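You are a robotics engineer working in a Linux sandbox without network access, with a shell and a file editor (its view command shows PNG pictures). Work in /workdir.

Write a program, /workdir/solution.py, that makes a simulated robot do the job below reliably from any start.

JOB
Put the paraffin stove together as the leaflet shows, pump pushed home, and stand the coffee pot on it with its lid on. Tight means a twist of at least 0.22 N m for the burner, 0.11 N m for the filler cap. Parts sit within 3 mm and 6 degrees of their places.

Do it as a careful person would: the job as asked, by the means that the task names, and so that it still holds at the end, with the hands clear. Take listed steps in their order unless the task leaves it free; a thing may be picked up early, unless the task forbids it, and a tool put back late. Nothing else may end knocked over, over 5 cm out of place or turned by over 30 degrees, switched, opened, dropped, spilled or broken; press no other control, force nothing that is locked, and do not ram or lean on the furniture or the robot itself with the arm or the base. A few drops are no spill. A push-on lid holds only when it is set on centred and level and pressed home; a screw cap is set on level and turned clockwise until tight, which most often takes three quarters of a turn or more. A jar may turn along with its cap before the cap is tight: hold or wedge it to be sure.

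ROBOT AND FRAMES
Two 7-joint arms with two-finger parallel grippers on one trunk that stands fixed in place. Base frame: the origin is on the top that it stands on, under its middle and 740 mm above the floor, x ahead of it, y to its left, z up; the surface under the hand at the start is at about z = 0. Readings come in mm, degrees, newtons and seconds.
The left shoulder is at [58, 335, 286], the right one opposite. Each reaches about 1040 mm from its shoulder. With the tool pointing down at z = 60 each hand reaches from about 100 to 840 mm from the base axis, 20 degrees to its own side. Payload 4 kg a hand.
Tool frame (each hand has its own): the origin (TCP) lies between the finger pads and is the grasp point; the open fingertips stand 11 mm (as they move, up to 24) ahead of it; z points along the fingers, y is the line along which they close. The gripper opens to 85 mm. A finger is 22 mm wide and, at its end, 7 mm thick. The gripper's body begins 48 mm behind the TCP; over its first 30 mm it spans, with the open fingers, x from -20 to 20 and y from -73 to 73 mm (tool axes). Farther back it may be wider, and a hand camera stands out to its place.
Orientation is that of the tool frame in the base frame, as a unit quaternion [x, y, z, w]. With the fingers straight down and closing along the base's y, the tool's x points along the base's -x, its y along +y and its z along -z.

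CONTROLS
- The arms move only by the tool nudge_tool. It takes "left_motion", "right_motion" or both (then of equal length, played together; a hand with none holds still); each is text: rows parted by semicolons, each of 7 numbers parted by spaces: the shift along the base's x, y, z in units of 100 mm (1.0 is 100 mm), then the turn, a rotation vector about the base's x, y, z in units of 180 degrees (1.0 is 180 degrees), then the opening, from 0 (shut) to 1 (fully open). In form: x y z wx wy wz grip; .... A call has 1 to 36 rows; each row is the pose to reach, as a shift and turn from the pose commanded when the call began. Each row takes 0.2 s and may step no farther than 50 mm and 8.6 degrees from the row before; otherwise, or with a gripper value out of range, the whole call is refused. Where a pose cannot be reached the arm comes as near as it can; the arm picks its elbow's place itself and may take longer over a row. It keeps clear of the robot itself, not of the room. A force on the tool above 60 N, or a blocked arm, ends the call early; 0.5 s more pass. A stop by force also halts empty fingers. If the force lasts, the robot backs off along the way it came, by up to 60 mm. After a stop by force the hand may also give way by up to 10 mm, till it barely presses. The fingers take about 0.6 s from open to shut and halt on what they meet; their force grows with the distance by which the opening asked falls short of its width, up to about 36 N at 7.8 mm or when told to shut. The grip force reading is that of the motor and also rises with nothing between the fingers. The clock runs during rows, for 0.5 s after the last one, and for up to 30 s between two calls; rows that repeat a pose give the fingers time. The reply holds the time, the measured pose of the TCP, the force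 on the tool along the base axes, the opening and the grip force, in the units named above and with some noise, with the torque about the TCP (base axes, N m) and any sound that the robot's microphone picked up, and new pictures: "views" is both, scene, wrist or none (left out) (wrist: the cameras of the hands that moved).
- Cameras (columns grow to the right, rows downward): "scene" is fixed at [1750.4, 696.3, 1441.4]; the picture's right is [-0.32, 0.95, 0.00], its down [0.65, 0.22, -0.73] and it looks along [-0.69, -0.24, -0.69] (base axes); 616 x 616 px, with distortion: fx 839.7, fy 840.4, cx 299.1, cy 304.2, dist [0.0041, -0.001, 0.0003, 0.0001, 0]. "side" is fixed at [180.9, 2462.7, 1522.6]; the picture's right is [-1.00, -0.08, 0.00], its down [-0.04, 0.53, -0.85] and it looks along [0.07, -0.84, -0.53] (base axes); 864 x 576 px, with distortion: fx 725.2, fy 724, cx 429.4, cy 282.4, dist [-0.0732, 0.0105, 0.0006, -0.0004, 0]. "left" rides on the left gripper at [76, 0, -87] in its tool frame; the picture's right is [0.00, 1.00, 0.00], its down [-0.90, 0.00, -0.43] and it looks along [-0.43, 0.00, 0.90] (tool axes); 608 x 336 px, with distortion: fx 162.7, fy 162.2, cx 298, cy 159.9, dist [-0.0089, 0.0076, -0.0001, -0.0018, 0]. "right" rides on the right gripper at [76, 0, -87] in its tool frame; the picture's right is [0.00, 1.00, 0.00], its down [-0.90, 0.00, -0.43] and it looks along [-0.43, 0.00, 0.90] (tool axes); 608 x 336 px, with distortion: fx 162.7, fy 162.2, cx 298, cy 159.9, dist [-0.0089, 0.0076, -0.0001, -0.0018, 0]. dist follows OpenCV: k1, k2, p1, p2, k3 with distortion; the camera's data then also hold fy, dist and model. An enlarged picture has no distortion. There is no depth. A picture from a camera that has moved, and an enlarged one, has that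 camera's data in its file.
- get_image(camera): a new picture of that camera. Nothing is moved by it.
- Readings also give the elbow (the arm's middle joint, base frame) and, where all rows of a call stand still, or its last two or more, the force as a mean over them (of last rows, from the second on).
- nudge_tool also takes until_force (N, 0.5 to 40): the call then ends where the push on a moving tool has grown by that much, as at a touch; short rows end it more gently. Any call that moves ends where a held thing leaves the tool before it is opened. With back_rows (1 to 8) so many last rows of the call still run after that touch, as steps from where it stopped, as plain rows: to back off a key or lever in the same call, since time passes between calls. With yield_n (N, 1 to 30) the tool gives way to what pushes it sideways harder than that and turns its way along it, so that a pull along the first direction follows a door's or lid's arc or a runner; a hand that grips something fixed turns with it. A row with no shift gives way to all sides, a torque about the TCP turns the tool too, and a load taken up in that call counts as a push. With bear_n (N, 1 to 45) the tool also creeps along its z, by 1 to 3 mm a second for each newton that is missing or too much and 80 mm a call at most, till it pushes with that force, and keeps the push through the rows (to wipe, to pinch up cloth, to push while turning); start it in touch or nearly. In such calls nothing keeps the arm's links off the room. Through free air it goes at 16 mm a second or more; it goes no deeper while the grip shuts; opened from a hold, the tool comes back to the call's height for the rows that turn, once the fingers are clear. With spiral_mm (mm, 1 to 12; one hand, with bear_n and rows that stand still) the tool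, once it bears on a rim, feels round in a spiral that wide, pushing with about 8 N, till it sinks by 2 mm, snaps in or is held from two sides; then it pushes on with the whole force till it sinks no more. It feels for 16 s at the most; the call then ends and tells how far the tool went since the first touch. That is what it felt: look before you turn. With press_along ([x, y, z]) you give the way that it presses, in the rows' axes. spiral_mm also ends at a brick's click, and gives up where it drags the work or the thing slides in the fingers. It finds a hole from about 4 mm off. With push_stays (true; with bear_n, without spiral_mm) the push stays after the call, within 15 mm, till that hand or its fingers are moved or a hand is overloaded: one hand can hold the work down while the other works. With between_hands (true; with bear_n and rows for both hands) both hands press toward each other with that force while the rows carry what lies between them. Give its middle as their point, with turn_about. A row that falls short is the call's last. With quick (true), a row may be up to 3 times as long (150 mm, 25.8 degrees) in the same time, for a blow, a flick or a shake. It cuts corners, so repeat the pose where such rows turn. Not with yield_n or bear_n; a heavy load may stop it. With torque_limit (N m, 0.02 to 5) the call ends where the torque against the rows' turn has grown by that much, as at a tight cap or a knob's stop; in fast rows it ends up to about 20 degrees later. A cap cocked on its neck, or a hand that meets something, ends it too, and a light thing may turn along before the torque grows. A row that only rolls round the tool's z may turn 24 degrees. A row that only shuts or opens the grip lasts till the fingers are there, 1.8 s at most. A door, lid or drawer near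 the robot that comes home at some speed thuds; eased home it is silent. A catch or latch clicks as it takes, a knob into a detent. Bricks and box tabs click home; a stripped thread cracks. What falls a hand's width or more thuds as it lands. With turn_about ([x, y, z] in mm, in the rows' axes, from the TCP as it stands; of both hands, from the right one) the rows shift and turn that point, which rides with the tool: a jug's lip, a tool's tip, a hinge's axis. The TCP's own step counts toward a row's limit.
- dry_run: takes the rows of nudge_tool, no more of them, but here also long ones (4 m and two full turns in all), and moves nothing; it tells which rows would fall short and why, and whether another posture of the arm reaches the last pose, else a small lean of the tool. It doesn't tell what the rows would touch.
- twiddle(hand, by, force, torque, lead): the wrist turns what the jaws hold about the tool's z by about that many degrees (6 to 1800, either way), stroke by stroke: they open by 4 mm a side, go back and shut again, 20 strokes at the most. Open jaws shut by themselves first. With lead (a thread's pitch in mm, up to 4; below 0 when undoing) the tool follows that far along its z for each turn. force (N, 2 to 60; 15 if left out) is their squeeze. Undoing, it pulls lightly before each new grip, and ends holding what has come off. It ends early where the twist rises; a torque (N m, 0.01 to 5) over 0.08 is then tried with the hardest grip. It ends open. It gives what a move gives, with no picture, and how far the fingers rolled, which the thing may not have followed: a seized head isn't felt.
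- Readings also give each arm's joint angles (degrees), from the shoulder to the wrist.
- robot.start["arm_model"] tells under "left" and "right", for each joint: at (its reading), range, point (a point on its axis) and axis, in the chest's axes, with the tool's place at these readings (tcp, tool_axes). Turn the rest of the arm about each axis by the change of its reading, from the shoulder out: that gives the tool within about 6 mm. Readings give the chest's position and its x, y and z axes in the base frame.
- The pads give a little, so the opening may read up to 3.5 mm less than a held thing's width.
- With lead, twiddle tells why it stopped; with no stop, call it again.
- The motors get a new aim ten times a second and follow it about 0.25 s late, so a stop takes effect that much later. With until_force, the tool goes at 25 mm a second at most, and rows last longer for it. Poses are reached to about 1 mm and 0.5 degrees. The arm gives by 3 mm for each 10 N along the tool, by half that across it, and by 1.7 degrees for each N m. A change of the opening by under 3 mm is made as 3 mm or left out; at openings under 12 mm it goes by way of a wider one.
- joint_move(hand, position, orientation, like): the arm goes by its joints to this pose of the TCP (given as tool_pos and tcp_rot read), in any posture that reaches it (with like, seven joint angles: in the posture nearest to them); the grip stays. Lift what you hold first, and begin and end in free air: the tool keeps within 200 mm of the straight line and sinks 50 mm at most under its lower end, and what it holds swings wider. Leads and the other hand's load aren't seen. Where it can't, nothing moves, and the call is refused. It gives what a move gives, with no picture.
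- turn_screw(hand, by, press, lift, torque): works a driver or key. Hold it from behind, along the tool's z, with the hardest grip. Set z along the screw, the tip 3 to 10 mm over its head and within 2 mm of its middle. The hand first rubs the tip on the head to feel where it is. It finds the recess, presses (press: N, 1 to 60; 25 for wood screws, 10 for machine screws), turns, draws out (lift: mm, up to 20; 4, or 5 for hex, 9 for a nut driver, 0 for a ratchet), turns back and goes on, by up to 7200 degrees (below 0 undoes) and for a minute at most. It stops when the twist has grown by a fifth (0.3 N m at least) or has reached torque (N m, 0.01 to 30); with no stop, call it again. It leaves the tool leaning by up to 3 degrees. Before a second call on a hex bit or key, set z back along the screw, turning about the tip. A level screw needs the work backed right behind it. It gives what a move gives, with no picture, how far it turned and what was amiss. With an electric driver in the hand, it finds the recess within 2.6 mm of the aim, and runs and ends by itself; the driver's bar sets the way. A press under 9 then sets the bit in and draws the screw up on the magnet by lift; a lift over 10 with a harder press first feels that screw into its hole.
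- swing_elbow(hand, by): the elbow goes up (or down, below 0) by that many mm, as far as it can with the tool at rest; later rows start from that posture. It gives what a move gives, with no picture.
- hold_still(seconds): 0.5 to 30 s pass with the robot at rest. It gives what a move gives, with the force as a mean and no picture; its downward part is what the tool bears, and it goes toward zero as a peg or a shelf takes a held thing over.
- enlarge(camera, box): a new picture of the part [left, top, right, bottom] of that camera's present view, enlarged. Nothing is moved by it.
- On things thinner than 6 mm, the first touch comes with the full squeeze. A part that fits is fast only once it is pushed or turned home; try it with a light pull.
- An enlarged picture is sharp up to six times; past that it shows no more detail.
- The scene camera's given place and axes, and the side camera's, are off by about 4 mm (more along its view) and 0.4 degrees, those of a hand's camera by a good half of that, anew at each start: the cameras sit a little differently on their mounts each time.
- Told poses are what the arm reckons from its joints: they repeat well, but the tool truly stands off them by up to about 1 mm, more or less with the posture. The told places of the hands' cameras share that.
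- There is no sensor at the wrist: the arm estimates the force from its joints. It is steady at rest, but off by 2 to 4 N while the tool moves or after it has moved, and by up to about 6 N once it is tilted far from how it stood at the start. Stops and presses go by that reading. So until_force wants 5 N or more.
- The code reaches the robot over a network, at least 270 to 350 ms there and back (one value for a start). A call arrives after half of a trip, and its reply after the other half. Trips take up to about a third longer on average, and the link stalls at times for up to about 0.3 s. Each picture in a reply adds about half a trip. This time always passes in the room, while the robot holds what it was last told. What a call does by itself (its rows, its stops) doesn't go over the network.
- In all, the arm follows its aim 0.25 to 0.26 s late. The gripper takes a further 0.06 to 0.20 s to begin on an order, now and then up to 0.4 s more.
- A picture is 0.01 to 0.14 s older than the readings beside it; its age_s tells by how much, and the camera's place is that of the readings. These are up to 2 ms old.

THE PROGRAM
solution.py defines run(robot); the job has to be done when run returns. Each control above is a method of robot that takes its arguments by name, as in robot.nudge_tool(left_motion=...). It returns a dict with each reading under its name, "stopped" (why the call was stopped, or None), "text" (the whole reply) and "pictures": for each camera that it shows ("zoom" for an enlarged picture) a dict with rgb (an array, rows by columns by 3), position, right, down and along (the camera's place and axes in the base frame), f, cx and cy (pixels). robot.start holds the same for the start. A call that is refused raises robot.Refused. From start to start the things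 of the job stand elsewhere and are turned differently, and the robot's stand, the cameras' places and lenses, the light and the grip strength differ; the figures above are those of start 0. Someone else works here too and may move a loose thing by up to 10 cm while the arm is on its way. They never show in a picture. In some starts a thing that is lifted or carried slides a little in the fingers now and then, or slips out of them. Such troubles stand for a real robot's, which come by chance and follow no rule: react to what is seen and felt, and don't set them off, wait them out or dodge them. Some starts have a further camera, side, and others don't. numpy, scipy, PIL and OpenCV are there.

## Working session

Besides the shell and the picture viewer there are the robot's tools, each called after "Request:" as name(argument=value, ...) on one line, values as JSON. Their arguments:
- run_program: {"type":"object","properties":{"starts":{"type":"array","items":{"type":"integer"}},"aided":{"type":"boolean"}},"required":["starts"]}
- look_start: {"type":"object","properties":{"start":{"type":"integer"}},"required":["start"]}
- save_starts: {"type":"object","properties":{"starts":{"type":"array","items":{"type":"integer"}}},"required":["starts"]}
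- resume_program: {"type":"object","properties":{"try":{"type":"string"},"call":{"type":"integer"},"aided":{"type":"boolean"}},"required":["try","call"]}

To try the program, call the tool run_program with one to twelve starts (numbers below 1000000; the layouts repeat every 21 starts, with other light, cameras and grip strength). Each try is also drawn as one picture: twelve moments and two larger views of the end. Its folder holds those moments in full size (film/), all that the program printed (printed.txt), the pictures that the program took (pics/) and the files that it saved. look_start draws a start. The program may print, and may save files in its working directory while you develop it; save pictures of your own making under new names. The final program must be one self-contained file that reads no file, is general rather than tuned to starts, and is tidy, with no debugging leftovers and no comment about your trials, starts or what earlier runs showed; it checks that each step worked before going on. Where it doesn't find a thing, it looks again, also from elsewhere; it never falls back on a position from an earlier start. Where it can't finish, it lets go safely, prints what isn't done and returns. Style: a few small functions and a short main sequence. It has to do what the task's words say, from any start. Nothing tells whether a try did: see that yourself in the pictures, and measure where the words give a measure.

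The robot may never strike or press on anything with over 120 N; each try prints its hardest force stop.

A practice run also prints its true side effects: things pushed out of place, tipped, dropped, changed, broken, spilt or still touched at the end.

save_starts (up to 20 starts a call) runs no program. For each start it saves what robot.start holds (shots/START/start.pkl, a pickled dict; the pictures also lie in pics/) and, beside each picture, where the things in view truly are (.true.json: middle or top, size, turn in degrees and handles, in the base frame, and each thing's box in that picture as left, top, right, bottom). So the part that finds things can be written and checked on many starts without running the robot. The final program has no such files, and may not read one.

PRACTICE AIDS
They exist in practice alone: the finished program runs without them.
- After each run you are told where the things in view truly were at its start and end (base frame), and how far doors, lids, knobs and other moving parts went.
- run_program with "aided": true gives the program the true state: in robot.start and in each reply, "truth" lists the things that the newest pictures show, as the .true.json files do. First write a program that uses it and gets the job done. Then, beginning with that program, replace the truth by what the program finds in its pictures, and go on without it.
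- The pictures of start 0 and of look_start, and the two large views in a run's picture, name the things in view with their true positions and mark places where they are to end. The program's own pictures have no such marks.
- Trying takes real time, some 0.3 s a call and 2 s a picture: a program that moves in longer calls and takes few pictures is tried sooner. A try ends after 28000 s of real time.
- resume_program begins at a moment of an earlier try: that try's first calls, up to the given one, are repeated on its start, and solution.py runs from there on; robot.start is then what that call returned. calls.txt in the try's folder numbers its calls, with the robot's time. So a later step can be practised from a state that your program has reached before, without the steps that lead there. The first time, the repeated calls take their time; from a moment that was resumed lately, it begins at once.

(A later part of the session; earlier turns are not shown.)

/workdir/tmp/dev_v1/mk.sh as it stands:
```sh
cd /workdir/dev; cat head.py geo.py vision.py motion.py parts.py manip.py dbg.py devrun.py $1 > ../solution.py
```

```bash
cd /workdir && wc -l dev/*.py && cat dev/mk.sh
```

```text
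    21 dev/a1.py
    44 dev/base0.py
    59 dev/bundle.py
    57 dev/dbg.py
    73 dev/devrun.py
    44 dev/e1.py
    49 dev/e10.py
    32 dev/e11.py
    24 dev/e2.py
    26 dev/e3.py
    44 dev/e4.py
    28 dev/e5.py
    22 dev/e6.py
    36 dev/e7.py
    27 dev/e8.py
    15 dev/e9.py
     8 dev/ed.py
     6 dev/ed2.py
   193 dev/find.py
   183 dev/geo.py
    12 dev/head.py
     1 dev/lib.py
    95 dev/look.py
    93 dev/main.py
   272 dev/manip.py
    97 dev/mock.py
    12 dev/mont.py
   407 dev/motion.py
     1 dev/none.py
    25 dev/par.py
   138 dev/parts.py
   304 dev/plan.py
    18 dev/rv.py
    18 dev/stack.py
     8 dev/sv.py
    25 dev/truth.py
   190 dev/vision.py
    30 dev/x.py
  2737 total
cd /workdir/dev; for f in head geo vision motion parts look find plan manip main; do cat $f.py; echo; echo; done > ../solution.py; cat dbg.py devrun.py $1 >> ../solution.py
```

```bash
cd /workdir && grep "^TR\|^==\|####\|FAILED" runs/031_start*/log.txt | cut -c1-220 | head -200
```

```text
runs/031_start1/log.txt:###### leg
runs/031_start1/log.txt:== leg off 1.6 mm 1.0 deg [ 0.12 -0.03 -0.35] ypr [ 0.13 -1.03  0.01]
runs/031_start1/log.txt:###### leg
runs/031_start1/log.txt:== leg off 1.7 mm 0.9 deg [ 0.16 -0.04 -0.87] ypr [-0.23 -0.85 -0.05]
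runs/031_start1/log.txt:###### leg
runs/031_start1/log.txt:== leg off 1.3 mm 1.5 deg [0.74 0.14 0.31] ypr [ 0.54 -1.41  0.03]
runs/031_start1/log.txt:###### ring
runs/031_start1/log.txt:TR move     hand [ 29.2 -47.5 216.8] ring [-0.9  1.8] z192 0.80
runs/031_start1/log.txt:TR grip     hand [ 29.3 -47.6 212.4] ring [-1.3  2.5] z188 0.79
runs/031_start1/log.txt:TR lower    hand [ 28.9 -47.5 200.2] ring [-1.4  2.2] z176 0.78
runs/031_start1/log.txt:TR grip     hand [ 29.1 -47.5 200.5] ring [-0.8  0.9] z176 0.77
runs/031_start1/log.txt:TR move     hand [ 41.9 -39.8 268.8] ring [-0.8  1. ] z176 0.76
runs/031_start1/log.txt:== ring off 0.7 mm 0.1 deg [ 0.31  0.62 -0.13] ypr [ 0.99 -0.09 -0.02]
runs/031_start1/log.txt:###### pot
runs/031_start1/log.txt:TR move     hand [ -0.4  43.9 276.6] ring [-0.2  1.1] z176 0.70 pot [-0.9  3.2] tilt [0.5 0.5] 0.63
runs/031_start1/log.txt:TR grip     hand [ -0.4  43.8 272.5] ring [-0.1  1.1] z176 0.75 pot [-1.6  2.1] tilt [0.5 2.2] 0.67
runs/031_start1/log.txt:TR lower    hand [ -0.4  43.3 267.5] ring [0.1 1.1] z176 0.75 pot [-0.9  2.4] tilt [0.3 2. ] 0.66
runs/031_start1/log.txt:TR grip     hand [ -0.4  43.8 267.7] ring [0.1 1.5] z176 0.75 pot [-1.   2.2] tilt [0.2 3. ] 0.67
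runs/031_start1/log.txt:TR move     hand [ -1.4  19.  332.3] ring [0.1 1.4] z176 0.76 pot [-1.1  2.5] tilt [0.2 2.8] 0.66
runs/031_start1/log.txt:== pot off 0.8 mm 0.5 deg [0.27 0.17 0.54] ypr [0.25 0.4  0.07]
runs/031_start1/log.txt:###### pot
runs/031_start1/log.txt:TR move     hand [  0.9  43.5 276.9] ring [-0.2  1.7] z176 0.72 pot [-0.9  2.3] tilt [0.7 2.5] 0.65
runs/031_start1/log.txt:TR grip     hand [  0.2  44.3 273.6] ring [-0.4  2. ] z176 0.72 pot [-1.1  3.6] tilt [0.7 1.7] 0.64
runs/031_start1/log.txt:TR lower    hand [  0.2  43.6 268.2] ring [0.4 2. ] z176 0.77 pot [-0.6  3.2] tilt [0.3 1.8] 0.62
runs/031_start1/log.txt:TR grip     hand [  0.2  43.8 268.4] ring [-0.3  2.2] z176 0.75 pot [-1.3  2.8] tilt [0.2 3.1] 0.66
runs/031_start1/log.txt:TR move     hand [ -0.4  19.6 332.8] ring [-0.3  2.3] z176 0.75 pot [-1.4  3.3] tilt [0.3 3. ] 0.65
runs/031_start1/log.txt:== pot off 0.7 mm 0.4 deg [0.19 0.07 0.49] ypr [-0.14  0.37 -0.12]
runs/031_start1/log.txt:###### pot
runs/031_start1/log.txt:TR move     hand [-21.7  38.9 278.3] ring [-0.9  1.8] z176 0.75 pot [-2.2  2.1] tilt [0.9 0.5] 0.63
runs/031_start1/log.txt:TR grip     hand [-21.1  37.4 273.6] ring [-0.6  1.2] z176 0.77 pot [-1.1 -0.8] tilt [-0.5  4.5] 0.60
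runs/031_start1/log.txt:TR lower    hand [-20.8  37.8 268.2] ring [-0.2  1.2] z176 0.75 pot [-0.8  0.7] tilt [-0.2  3.6] 0.63
runs/031_start1/log.txt:TR grip     hand [-20.8  37.8 268.2] ring [-0.5  1.9] z176 0.77 pot [-1.   2.1] tilt [-0.2  2.7] 0.63
runs/031_start1/log.txt:TR move     hand [ -9.3  17.3 333.6] ring [-0.4  1.9] z176 0.76 pot [-1.   2.2] tilt [-0.2  2.7] 0.63
runs/031_start1/log.txt:== pot off 1.0 mm 0.9 deg [-0.92  0.45  0.3 ] ypr [ 0.55  0.52 -0.49]
runs/031_start1/log.txt:###### lid
runs/031_start1/log.txt:TR move     hand [ -0.3   0.9 336. ] ring [-0.4  1.5] z176 0.79 pot [-0.8  1.3] tilt [0.3 0.3] 0.60
runs/031_start1/log.txt:TR grip     hand [ -0.3   0.4 332.3] ring [-0.3  1.4] z176 0.79 pot [-0.8  1.4] tilt [0.3 0.2] 0.59
runs/031_start1/log.txt:TR lower    hand [ -0.    0.4 317.3] ring [-0.4  1.3] z176 0.79 pot [-0.9  2.1] tilt [ 0.3 -1. ] 0.56
runs/031_start1/log.txt:TR grip     hand [ -0.3   0.5 316.2] ring [-0.5  1.2] z176 0.81 pot [-1.   2.3] tilt [ 0.3 -1.2] 0.59
runs/031_start1/log.txt:TR move     hand [ -0.7   0.7 386.9] ring [-0.4  1.2] z176 0.79 pot [-0.9  2.3] tilt [ 0.3 -1.3] 0.56
runs/031_start1/log.txt:== lid off 1.1 mm 0.4 deg [-0.46 -0.43 -0.9 ] ypr [ 0.56 -0.28 -0.27]
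runs/031_start10/log.txt:###### leg
runs/031_start10/log.txt:== leg off 1.7 mm 1.1 deg [ 0.09 -0.06 -0.52] ypr [ 0.18 -1.03 -0.22]
runs/031_start10/log.txt:###### leg
runs/031_start10/log.txt:== leg off 1.2 mm 1.2 deg [ 0.77  0.28 -0.18] ypr [ 0.3  -1.17  0.19]
runs/031_start10/log.txt:###### leg
runs/031_start10/log.txt:== leg off 1.1 mm 1.1 deg [ 0.63 -0.25 -0.15] ypr [ 0.04 -1.05 -0.19]
runs/031_start10/log.txt:###### ring
runs/031_start10/log.txt:TR move     hand [ -0.7 -57.3 216.6] ring [ 0.1 -0.7] z192 0.70
runs/031_start10/log.txt:TR grip     hand [ -0.2 -57.6 212.7] ring [ 0.1 -0.8] z188 0.63
runs/031_start10/log.txt:TR lower    hand [ -0.4 -57.8 201.4] ring [ 0.  -1.9] z177 0.66
runs/031_start10/log.txt:TR grip     hand [ -0.7 -57.8 200.5] ring [-0.  -1.5] z177 0.59
runs/031_start10/log.txt:TR move     hand [-30.  -60.7 263.9] ring [ 0.3 -1.7] z177 0.58
runs/031_start10/log.txt:== ring off 0.4 mm 0.2 deg [-0.33  0.06  0.17] ypr [-0.27  0.13 -0.08]
runs/031_start10/log.txt:###### pot
runs/031_start10/log.txt:TR move     hand [ 43.1   4.5 276.2] ring [1.1 0.4] z176 0.76 pot [-0.2  0.9] tilt [ 1.4 -2.2] 0.61
runs/031_start10/log.txt:TR grip     hand [ 42.8   4.7 278.3] ring [1.  0.4] z176 0.75 pot [ 0.3 -0.7] tilt [ 1.2 -0.1] 0.63
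runs/031_start10/log.txt:TR grip     hand [ 42.6   4.1 273.6] ring [1.1 0.5] z176 0.80 pot [-0.3 -1.1] tilt [2.5 0.1] 0.62
runs/031_start10/log.txt:TR lower    hand [ 42.4   4.2 268.5] ring [ 0.4 -0.4] z176 0.81 pot [-0.7 -1. ] tilt [2.8 0. ] 0.61
runs/031_start10/log.txt:TR grip     hand [ 41.9   4.  267.2] ring [ 0.5 -0.3] z176 0.81 pot [-1.8 -1.8] tilt [4.3 1. ] 0.59
runs/031_start10/log.txt:TR move     hand [ 17.6   2.2 333.1] ring [ 0.4 -0.5] z176 0.81 pot [-1.4 -2. ] tilt [4. 1.] 0.59
runs/031_start10/log.txt:== pot off 1.8 mm 0.5 deg [-0.62  1.02  1.42] ypr [ 0.1   0.47 -0.01]
runs/031_start10/log.txt:###### pot
runs/031_start10/log.txt:TR move     hand [ 36.1 -20.8 276.7] ring [-1.  -1.1] z176 0.65 pot [-1.7  0.3] tilt [ 0.2 -1.4] 0.59
runs/031_start10/log.txt:TR grip     hand [ 36.  -20.3 272.2] ring [-1.1 -1. ] z176 0.68 pot [-3.   3.2] tilt [-1.3 -1.2] 0.54
runs/031_start10/log.txt:TR lower    hand [ 36.5 -20.9 267.7] ring [-1.2 -1.4] z176 0.68 pot [-3.1  3.5] tilt [-0.7 -1.3] 0.56
runs/031_start10/log.txt:TR grip     hand [ 36.5 -19.9 266.1] ring [-1.1 -1. ] z176 0.69 pot [-1.9  1.5] tilt [-1.7 -0.3] 0.56
runs/031_start10/log.txt:TR move     hand [ 14.  -10.1 332.3] ring [-1.1 -1.1] z176 0.69 pot [-2.5  2.7] tilt [-1.4 -0.3] 0.57
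runs/031_start10/log.txt:== pot off 0.9 mm 0.8 deg [ 0.45 -0.78  0.84] ypr [-0.07 -0.6  -0.46]
runs/031_start10/log.txt:###### pot
runs/031_start10/log.txt:TR move     hand [-35.9 -27.4 275. ] ring [-1.  -1.3] z176 0.76 pot [-3.2  0. ] tilt [ 1.5 -1.6] 0.62
runs/031_start10/log.txt:TR grip     hand [-35.7 -28.1 272.3] ring [-1.1 -1.3] z176 0.80 pot [-2.9 -1.1] tilt [ 2.2 -0.8] 0.65
runs/031_start10/log.txt:TR lower    hand [-35.7 -28.  267.6] ring [-0.9 -1.9] z176 0.78 pot [-2.1 -1.4] tilt [ 1.8 -0.9] 0.62
runs/031_start10/log.txt:TR grip     hand [-36.  -27.9 267.7] ring [-1.2 -2. ] z176 0.78 pot [-1.9 -1.5] tilt [ 2.5 -0.1] 0.62
runs/031_start10/log.txt:TR move     hand [-15.4 -14.3 331.5] ring [-1.2 -2. ] z176 0.78 pot [-0.3 -1. ] tilt [ 1.2 -0.3] 0.61
runs/031_start10/log.txt:== pot off 1.2 mm 0.7 deg [0.18 0.85 0.98] ypr [ 0.12 -0.64  0.36]
runs/031_start10/log.txt:###### lid
runs/031_start10/log.txt:TR move     hand [ -2.   -2.2 335.9] ring [-0.1 -0.4] z176 0.79 pot [0.2 0.5] tilt [-0.3 -0. ] 0.52
runs/031_start10/log.txt:TR grip     hand [ -2.   -2.4 331.4] ring [-0.3 -0.5] z176 0.80 pot [-0.   0.5] tilt [-0.3 -0.1] 0.52
runs/031_start10/log.txt:TR lower    hand [ -0.7  -2.6 317.4] ring [-0.  -0.5] z176 0.78 pot [0.9 0.4] tilt [-0.9 -0.3] 0.49
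runs/031_start10/log.txt:TR grip     hand [ -1.6  -2.4 316.4] ring [-0.1 -0.3] z176 0.79 pot [0.8 0.5] tilt [-1.  -0.2] 0.51
runs/031_start10/log.txt:TR move     hand [ -1.5  -2.5 386. ] ring [-0.2 -0.4] z176 0.79 pot [0.7 0.4] tilt [-0.9 -0.1] 0.50
runs/031_start10/log.txt:== lid off 1.0 mm 0.3 deg [ 0.4   0.38 -0.83] ypr [-0.72  0.08  0.25]
runs/031_start3/log.txt:###### leg
runs/031_start3/log.txt:== leg off 1.3 mm 1.0 deg [ 0.23 -0.01 -0.15] ypr [-0.07 -0.94 -0.09]
runs/031_start3/log.txt:###### leg
runs/031_start3/log.txt:== leg off 1.3 mm 1.5 deg [1.02 0.2  0.52] ypr [ 0.38 -1.36  0.62]
runs/031_start3/log.txt:###### leg
runs/031_start3/log.txt:== leg off 1.0 mm 1.2 deg [ 0.83 -0.02  0.07] ypr [-0.04 -1.15  0.23]
runs/031_start3/log.txt:###### ring
runs/031_start3/log.txt:TR move     hand [ 30.2  45.7 214. ] ring [-0.5 -1.6] z192 0.62
runs/031_start3/log.txt:TR grip     hand [ 29.5  45.1 210.4] ring [-1.3 -2.9] z188 0.59
runs/031_start3/log.txt:TR lower    hand [ 30.   44.8 198.8] ring [-0.2 -3.2] z177 0.57
runs/031_start3/log.txt:TR grip     hand [ 29.6  44.5 197. ] ring [-0.5 -3.3] z177 0.48
runs/031_start3/log.txt:TR move     hand [ 30.7  44.9 267.2] ring [-0.6 -3.3] z177 0.49
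runs/031_start3/log.txt:== ring off 1.5 mm 0.2 deg [-1.42  0.17  0.32] ypr [ 0.56 -0.1  -0.18]
runs/031_start3/log.txt:###### pot
runs/031_start3/log.txt:TR move     hand [-18.1  37.7 277.7] ring [-0.4 -0.5] z176 0.63 pot [0.3 3.6] tilt [-1.   0.3] 0.58
runs/031_start3/log.txt:TR grip     hand [-18.3  38.4 272.9] ring [-0.7 -0.1] z176 0.66 pot [-1.2  3.1] tilt [-0.9  2.2] 0.59
runs/031_start3/log.txt:TR lower    hand [-18.8  38.2 267.5] ring [-0.5 -0.2] z176 0.66 pot [-2.2  4.7] tilt [-0.6  1.5] 0.57
runs/031_start3/log.txt:TR grip     hand [-18.8  37.7 266.9] ring [ 0.1 -0. ] z176 0.65 pot [-1.4  4. ] tilt [-0.9  1.5] 0.57
runs/031_start3/log.txt:TR move     hand [ -7.3  15.7 333.3] ring [0.1 0.1] z176 0.65 pot [-1.5  4.4] tilt [-0.9  1.4] 0.57
runs/031_start3/log.txt:== pot off 1.6 mm 0.8 deg [-0.32  0.39  1.17] ypr [-0.21 -0.63 -0.48]
runs/031_start3/log.txt:###### pot
runs/031_start3/log.txt:TR move     hand [ 35.5 -23.2 277.4] ring [-0.6 -0.1] z176 0.70 pot [0.4 2.2] tilt [-0.5  0.5] 0.63
runs/031_start3/log.txt:TR grip     hand [ 36.  -24.3 274. ] ring [-0.7  0.2] z176 0.75 pot [2.1 1.1] tilt [-2.5  2.1] 0.61
runs/031_start3/log.txt:TR lower    hand [ 36.1 -24.  268.5] ring [-1.   0.6] z176 0.74 pot [2.1 1.7] tilt [-2.3  2. ] 0.62
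runs/031_start3/log.txt:TR grip     hand [ 36.  -23.5 267.3] ring [-1.   0.3] z176 0.76 pot [2.1 1.4] tilt [-2.3  2.5] 0.59
runs/031_start3/log.txt:TR move     hand [ 15.4 -10.3 333.7] ring [-0.9  0.3] z176 0.74 pot [2.9 0.6] tilt [-2.8  2.9] 0.57
runs/031_start3/log.txt:== pot off 2.0 mm 1.1 deg [ 0.05 -0.62  1.71] ypr [-0.78  0.6   0.41]
runs/031_start3/log.txt:###### pot
runs/031_start3/log.txt:TR move     hand [ 35.9 -23.2 276.6] ring [-1.1  0.6] z176 0.70 pot [0.4 2.1] tilt [-0.5  0.6] 0.63
runs/031_start3/log.txt:TR grip     hand [ 35.2 -22.8 273.5] ring [-1.2  0.8] z176 0.75 pot [0.3 2.3] tilt [-1.8  1.4] 0.64
runs/031_start3/log.txt:TR lower    hand [ 35.8 -23.7 267.9] ring [-1.3  0.3] z176 0.76 pot [1.1 1.5] tilt [-1.8  1.7] 0.63
runs/031_start3/log.txt:TR grip     hand [ 35.2 -22.9 266.3] ring [-1.3  0.3] z176 0.76 pot [1.  1.5] tilt [-2.3  2.5] 0.60
runs/031_start3/log.txt:TR move     hand [ 15.2  -9.3 332.2] ring [-1.3  0.1] z176 0.76 pot [2.  0.3] tilt [-2.8  2.9] 0.58
runs/031_start3/log.txt:== pot off 1.6 mm 0.8 deg [-0.15  0.02  1.48] ypr [-0.35  0.66  0.38]
runs/031_start3/log.txt:###### lid
runs/031_start3/log.txt:TR move     hand [  2.4  -1.5 335.9] ring [-0.4 -1.6] z176 0.74 pot [1.8 0.5] tilt [-0.7  0. ] 0.59
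runs/031_start3/log.txt:TR grip     hand [  2.3  -1.4 331.2] ring [-0.3 -1.6] z176 0.73 pot [1.9 0.5] tilt [-0.7  0.1] 0.57
runs/031_start3/log.txt:TR lower    hand [  2.4  -1.7 317.4] ring [-0.4 -1.6] z176 0.72 pot [0.7 1.8] tilt [ 0.5 -1.4] 0.53
runs/031_start3/log.txt:TR grip     hand [  2.5  -1.5 316. ] ring [-0.2 -2. ] z176 0.72 pot [0.8 1.5] tilt [ 0.5 -1.4] 0.54
runs/031_start3/log.txt:TR move     hand [  2.5  -1.8 387. ] ring [-0.2 -2.1] z176 0.72 pot [0.9 1.5] tilt [ 0.6 -1.5] 0.53
runs/031_start3/log.txt:== lid off 1.2 mm 0.1 deg [-0.18 -0.57 -1.03] ypr [-0.12  0.06  0.11]
runs/031_start5/log.txt:###### leg
runs/031_start5/log.txt:== leg off 1.4 mm 1.0 deg [ 0.23 -0.06 -0.4 ] ypr [-0.15 -0.98  0.01]
runs/031_start5/log.txt:###### leg
runs/031_start5/log.txt:== leg off 1.4 mm 1.0 deg [ 0.18  0.03 -0.15] ypr [ 0.04 -0.98  0.09]
runs/031_start5/log.txt:###### leg
runs/031_start5/log.txt:== leg off 1.5 mm 1.3 deg [ 0.74 -0.3  -0.17] ypr [ 0.14 -1.28  0.18]
runs/031_start5/log.txt:###### ring
runs/031_start5/log.txt:TR move     hand [-45.3 -34.2 214.9] ring [0.9 0.6] z192 0.82
runs/031_start5/log.txt:TR grip     hand [-45.4 -33.2 210.6] ring [0.5 1.3] z188 0.79
runs/031_start5/log.txt:TR lower    hand [-45.7 -33.8 198.8] ring [-0.1  0.5] z176 0.80
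runs/031_start5/log.txt:TR grip     hand [-45.8 -33.8 198.7] ring [-0.2  0.3] z176 0.74
runs/031_start5/log.txt:TR move     hand [-45.7 -33.9 268.4] ring [-0.2  0.3] z176 0.75
runs/031_start5/log.txt:== ring off 0.5 mm 0.4 deg [ 0.32 -0.17 -0.42] ypr [ 0.41 -0.34  0.14]
runs/031_start5/log.txt:###### pot
runs/031_start5/log.txt:TR move     hand [-26.7  33.  276.9] ring [-0.4 -0.1] z176 0.76 pot [ 0.4 -2.5] tilt [-0.6  1.3] 0.62
runs/031_start5/log.txt:TR grip     hand [-26.8  32.7 273. ] ring [-0.5  0. ] z176 0.79 pot [0.7 2. ] tilt [-1.8 -2.2] 0.44
runs/031_start5/log.txt:TR lower    hand [-26.6  32.5 271. ] ring [-0.3  0.1] z176 0.79 pot [0.7 2.4] tilt [-1.8 -2.4] 0.45
runs/031_start5/log.txt:TR grip     hand [-26.6  32.4 271.1] ring [-0.5  0. ] z176 0.79 pot [-0.3 -0.5] tilt [-2.1  2.8] 0.57
runs/031_start5/log.txt:TR move     hand [-11.3  13.7 336.5] ring [-0.5  0. ] z176 0.79 pot [-0.6 -0.2] tilt [-1.6  2.1] 0.55
runs/031_start5/log.txt:== pot off 1.4 mm 0.2 deg [ 0.23 -1.19  0.69] ypr [-0.17  0.06  0.02]
runs/031_start5/log.txt:###### pot
runs/031_start5/log.txt:TR move     hand [ 41.7   6.3 277.6] ring [-0.1 -0.2] z176 0.74 pot [2.9 2. ] tilt [-0.8 -0.3] 0.60
runs/031_start5/log.txt:TR grip     hand [ 41.1   6.2 273.5] ring [-0.1 -0.2] z176 0.73 pot [2.2 1. ] tilt [-0.5  0.1] 0.60
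runs/031_start5/log.txt:TR lower    hand [ 40.9   6.1 268. ] ring [-0.9 -0.9] z176 0.72 pot [1.6 0.8] tilt [-0.2  0.3] 0.58
runs/031_start5/log.txt:TR grip     hand [ 41.1   5.9 266.9] ring [-1.2 -1. ] z176 0.72 pot [1.6 0.9] tilt [-0.   0.3] 0.57
runs/031_start5/log.txt:TR move     hand [ 17.4   2.1 333. ] ring [-1.2 -1.1] z176 0.70 pot [1.5 0.8] tilt [-0.   0.4] 0.60
runs/031_start5/log.txt:== pot off 0.8 mm 0.7 deg [-0.22  0.1   0.47] ypr [-0.02 -0.5   0.42]
runs/031_start5/log.txt:###### pot
runs/031_start5/log.txt:TR move     hand [ 40.4   4.6 275. ] ring [-1.5 -2. ] z176 0.71 pot [-2.3 -2.2] tilt [0.3 0.4] 0.49
runs/031_start5/log.txt:TR grip     hand [ 40.3   4.1 271.4] ring [-1.6 -2.1] z176 0.69 pot [-1.9 -3.1] tilt [0.2 0.4] 0.52
runs/031_start5/log.txt:TR lower    hand [ 40.4   3.9 267.1] ring [-1.2 -2.3] z176 0.68 pot [-1.5 -2.7] tilt [-0.2 -0.1] 0.54
runs/031_start5/log.txt:TR grip     hand [ 40.2   4.3 267.3] ring [-1.3 -1. ] z176 0.67 pot [-1.4 -1.3] tilt [0.1 0.1] 0.60
runs/031_start5/log.txt:TR move     hand [ 16.5   1.5 331.3] ring [-1.3 -1. ] z176 0.67 pot [-1.1 -1.3] tilt [-0.1  0.2] 0.60
runs/031_start5/log.txt:== pot off 0.6 mm 0.6 deg [0.22 0.52 0.52] ypr [ 0.47 -0.3   0.29]
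runs/031_start5/log.txt:###### lid
runs/031_start5/log.txt:TR move     hand [  1.5   1.9 334.5] ring [1.  1.6] z176 0.71 pot [2. 2.] tilt [ 0.3 -0. ] 0.52
runs/031_start5/log.txt:TR grip     hand [  1.6   1.7 330.5] ring [0.8 1.4] z176 0.71 pot [2. 2.] tilt [ 0.1 -0. ] 0.51
runs/031_start5/log.txt:TR lower    hand [  2.    1.5 316.8] ring [1.2 1.2] z176 0.71 pot [3.5 3.1] tilt [-1.4 -1.8] 0.52
runs/031_start5/log.txt:TR grip     hand [  2.3   2.5 314.5] ring [1.3 1.9] z176 0.71 pot [3.7 3.9] tilt [-1.2 -2.2] 0.52
runs/031_start5/log.txt:TR move     hand [  1.6   1.4 385.3] ring [1.2 1.6] z176 0.71 pot [3.6 3.6] tilt [-1.1 -2.2] 0.51
runs/031_start5/log.txt:== lid off 1.1 mm 0.2 deg [ 0.4   0.43 -0.86] ypr [0.29 0.23 0.03]
runs/031_start6/log.txt:###### leg
runs/031_start6/log.txt:== leg off 1.5 mm 1.1 deg [ 0.41 -0.36 -0.34] ypr [ 0.23 -1.1  -0.11]
runs/031_start6/log.txt:###### leg
runs/031_start6/log.txt:== leg off 1.3 mm 1.1 deg [ 0.37 -0.07 -0.17] ypr [ 0.27 -1.02  0.15]
runs/031_start6/log.txt:###### leg
runs/031_start6/log.txt:== leg off 2.2 mm 1.1 deg [-0.05  1.93 -0.1 ] ypr [-0.1  -1.02  0.31]
runs/031_start6/log.txt:###### ring
runs/031_start6/log.txt:TR move     hand [ 49.8  21.1 214.6] ring [-1.1 -0.4] z192 0.77
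runs/031_start6/log.txt:TR grip     hand [ 49.8  21.2 211.1] ring [-1.4 -0.5] z188 0.74
runs/031_start6/log.txt:TR lower    hand [ 50.1  20.9 199. ] ring [-1.1 -0.7] z176 0.75
runs/031_start6/log.txt:TR grip     hand [ 50.   21.1 197.9] ring [-1.2 -0.6] z176 0.67
runs/031_start6/log.txt:TR move     hand [ 49.9  21.2 268.2] ring [-1.2 -0.6] z176 0.69
runs/031_start6/log.txt:== ring off 1.2 mm 0.1 deg [0.41 0.92 0.69] ypr [ 0.05 -0.04 -0.07]
runs/031_start6/log.txt:###### pot
runs/031_start6/log.txt:TR move     hand [ 19.  -40.2 277.5] ring [0.2 0.1] z176 0.77 pot [ 0.7 -0.2] tilt [0.8 0.4] 0.61
runs/031_start6/log.txt:TR grip     hand [ 18.4 -39.8 273.1] ring [-0.  0.] z176 0.83 pot [0.1 1.4] tilt [1.4 1.8] 0.60
runs/031_start6/log.txt:TR lower    hand [ 18.8 -39.8 268.3] ring [0.5 0.6] z176 0.81 pot [0.8 2. ] tilt [1.2 1.6] 0.58
runs/031_start6/log.txt:TR grip     hand [ 18.7 -39.7 268.4] ring [0.8 0.3] z176 0.82 pot [1.1 1. ] tilt [1.1 2.9] 0.58
runs/031_start6/log.txt:TR move     hand [ 10.4 -18.  332.9] ring [0.8 0. ] z176 0.82 pot [0.9 0.8] tilt [1.3 2.8] 0.58
runs/031_start6/log.txt:== pot off 1.1 mm 1.1 deg [ 0.2  -0.89  1.04] ypr [-0.42  0.11 -1.  ]
runs/031_start6/log.txt:###### pot
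runs/031_start6/log.txt:!!!! FAILED the pot slipped out of the fingers
runs/031_start6/log.txt:!!!! FAILED the left hand was stopped on its way
runs/031_start6/log.txt:###### pot
runs/031_start6/log.txt:TR move     hand [ 25.9  28.7 275.5] ring [ 0.4 -4.4] z176 0.73 pot [ 0.3 -3.5] tilt [0.3 0.1] 0.59
runs/031_start6/log.txt:TR grip     hand [ 26.   27.8 272.5] ring [ 0.5 -4.6] z176 0.77 pot [ 0.8 -3.5] tilt [1.2 0.4] 0.58
runs/031_start6/log.txt:TR lower    hand [ 26.5  27.5 268. ] ring [ 0.5 -5.3] z176 0.79 pot [ 0.9 -4.6] tilt [1.2 1.1] 0.57
runs/031_start6/log.txt:TR grip     hand [ 26.3  27.6 268. ] ring [ 0.5 -4.9] z176 0.78 pot [ 0.3 -5. ] tilt [1.7 2.6] 0.64
runs/031_start6/log.txt:TR move     hand [ 11.5   7.8 331.6] ring [ 0.4 -5.2] z176 0.78 pot [ 0.4 -4.8] tilt [1.7 2.3] 0.62
runs/031_start6/log.txt:== pot off 1.3 mm 0.9 deg [-0.5   0.8   1.21] ypr [0.34 0.71 0.36]
runs/031_start6/log.txt:###### pot
runs/031_start6/log.txt:TR move     hand [ 15.8 -42.4 276.9] ring [-1.3 -2.6] z176 0.76 pot [-1.5 -1.4] tilt [ 1.3 -0.2] 0.57
runs/031_start6/log.txt:TR grip     hand [ 15.2 -42.5 273.2] ring [-1.2 -3. ] z176 0.81 pot [-2.1 -1.6] tilt [1.8 2.1] 0.59
runs/031_start6/log.txt:TR lower    hand [ 16.  -42.6 269.1] ring [-0.4 -2.7] z176 0.81 pot [-1.3 -0.9] tilt [1.4 1.3] 0.59
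runs/031_start6/log.txt:TR grip     hand [ 15.6 -42.4 269.3] ring [-1.3 -2.9] z176 0.80 pot [-2.4 -2.8] tilt [1.5 2.9] 0.57
```

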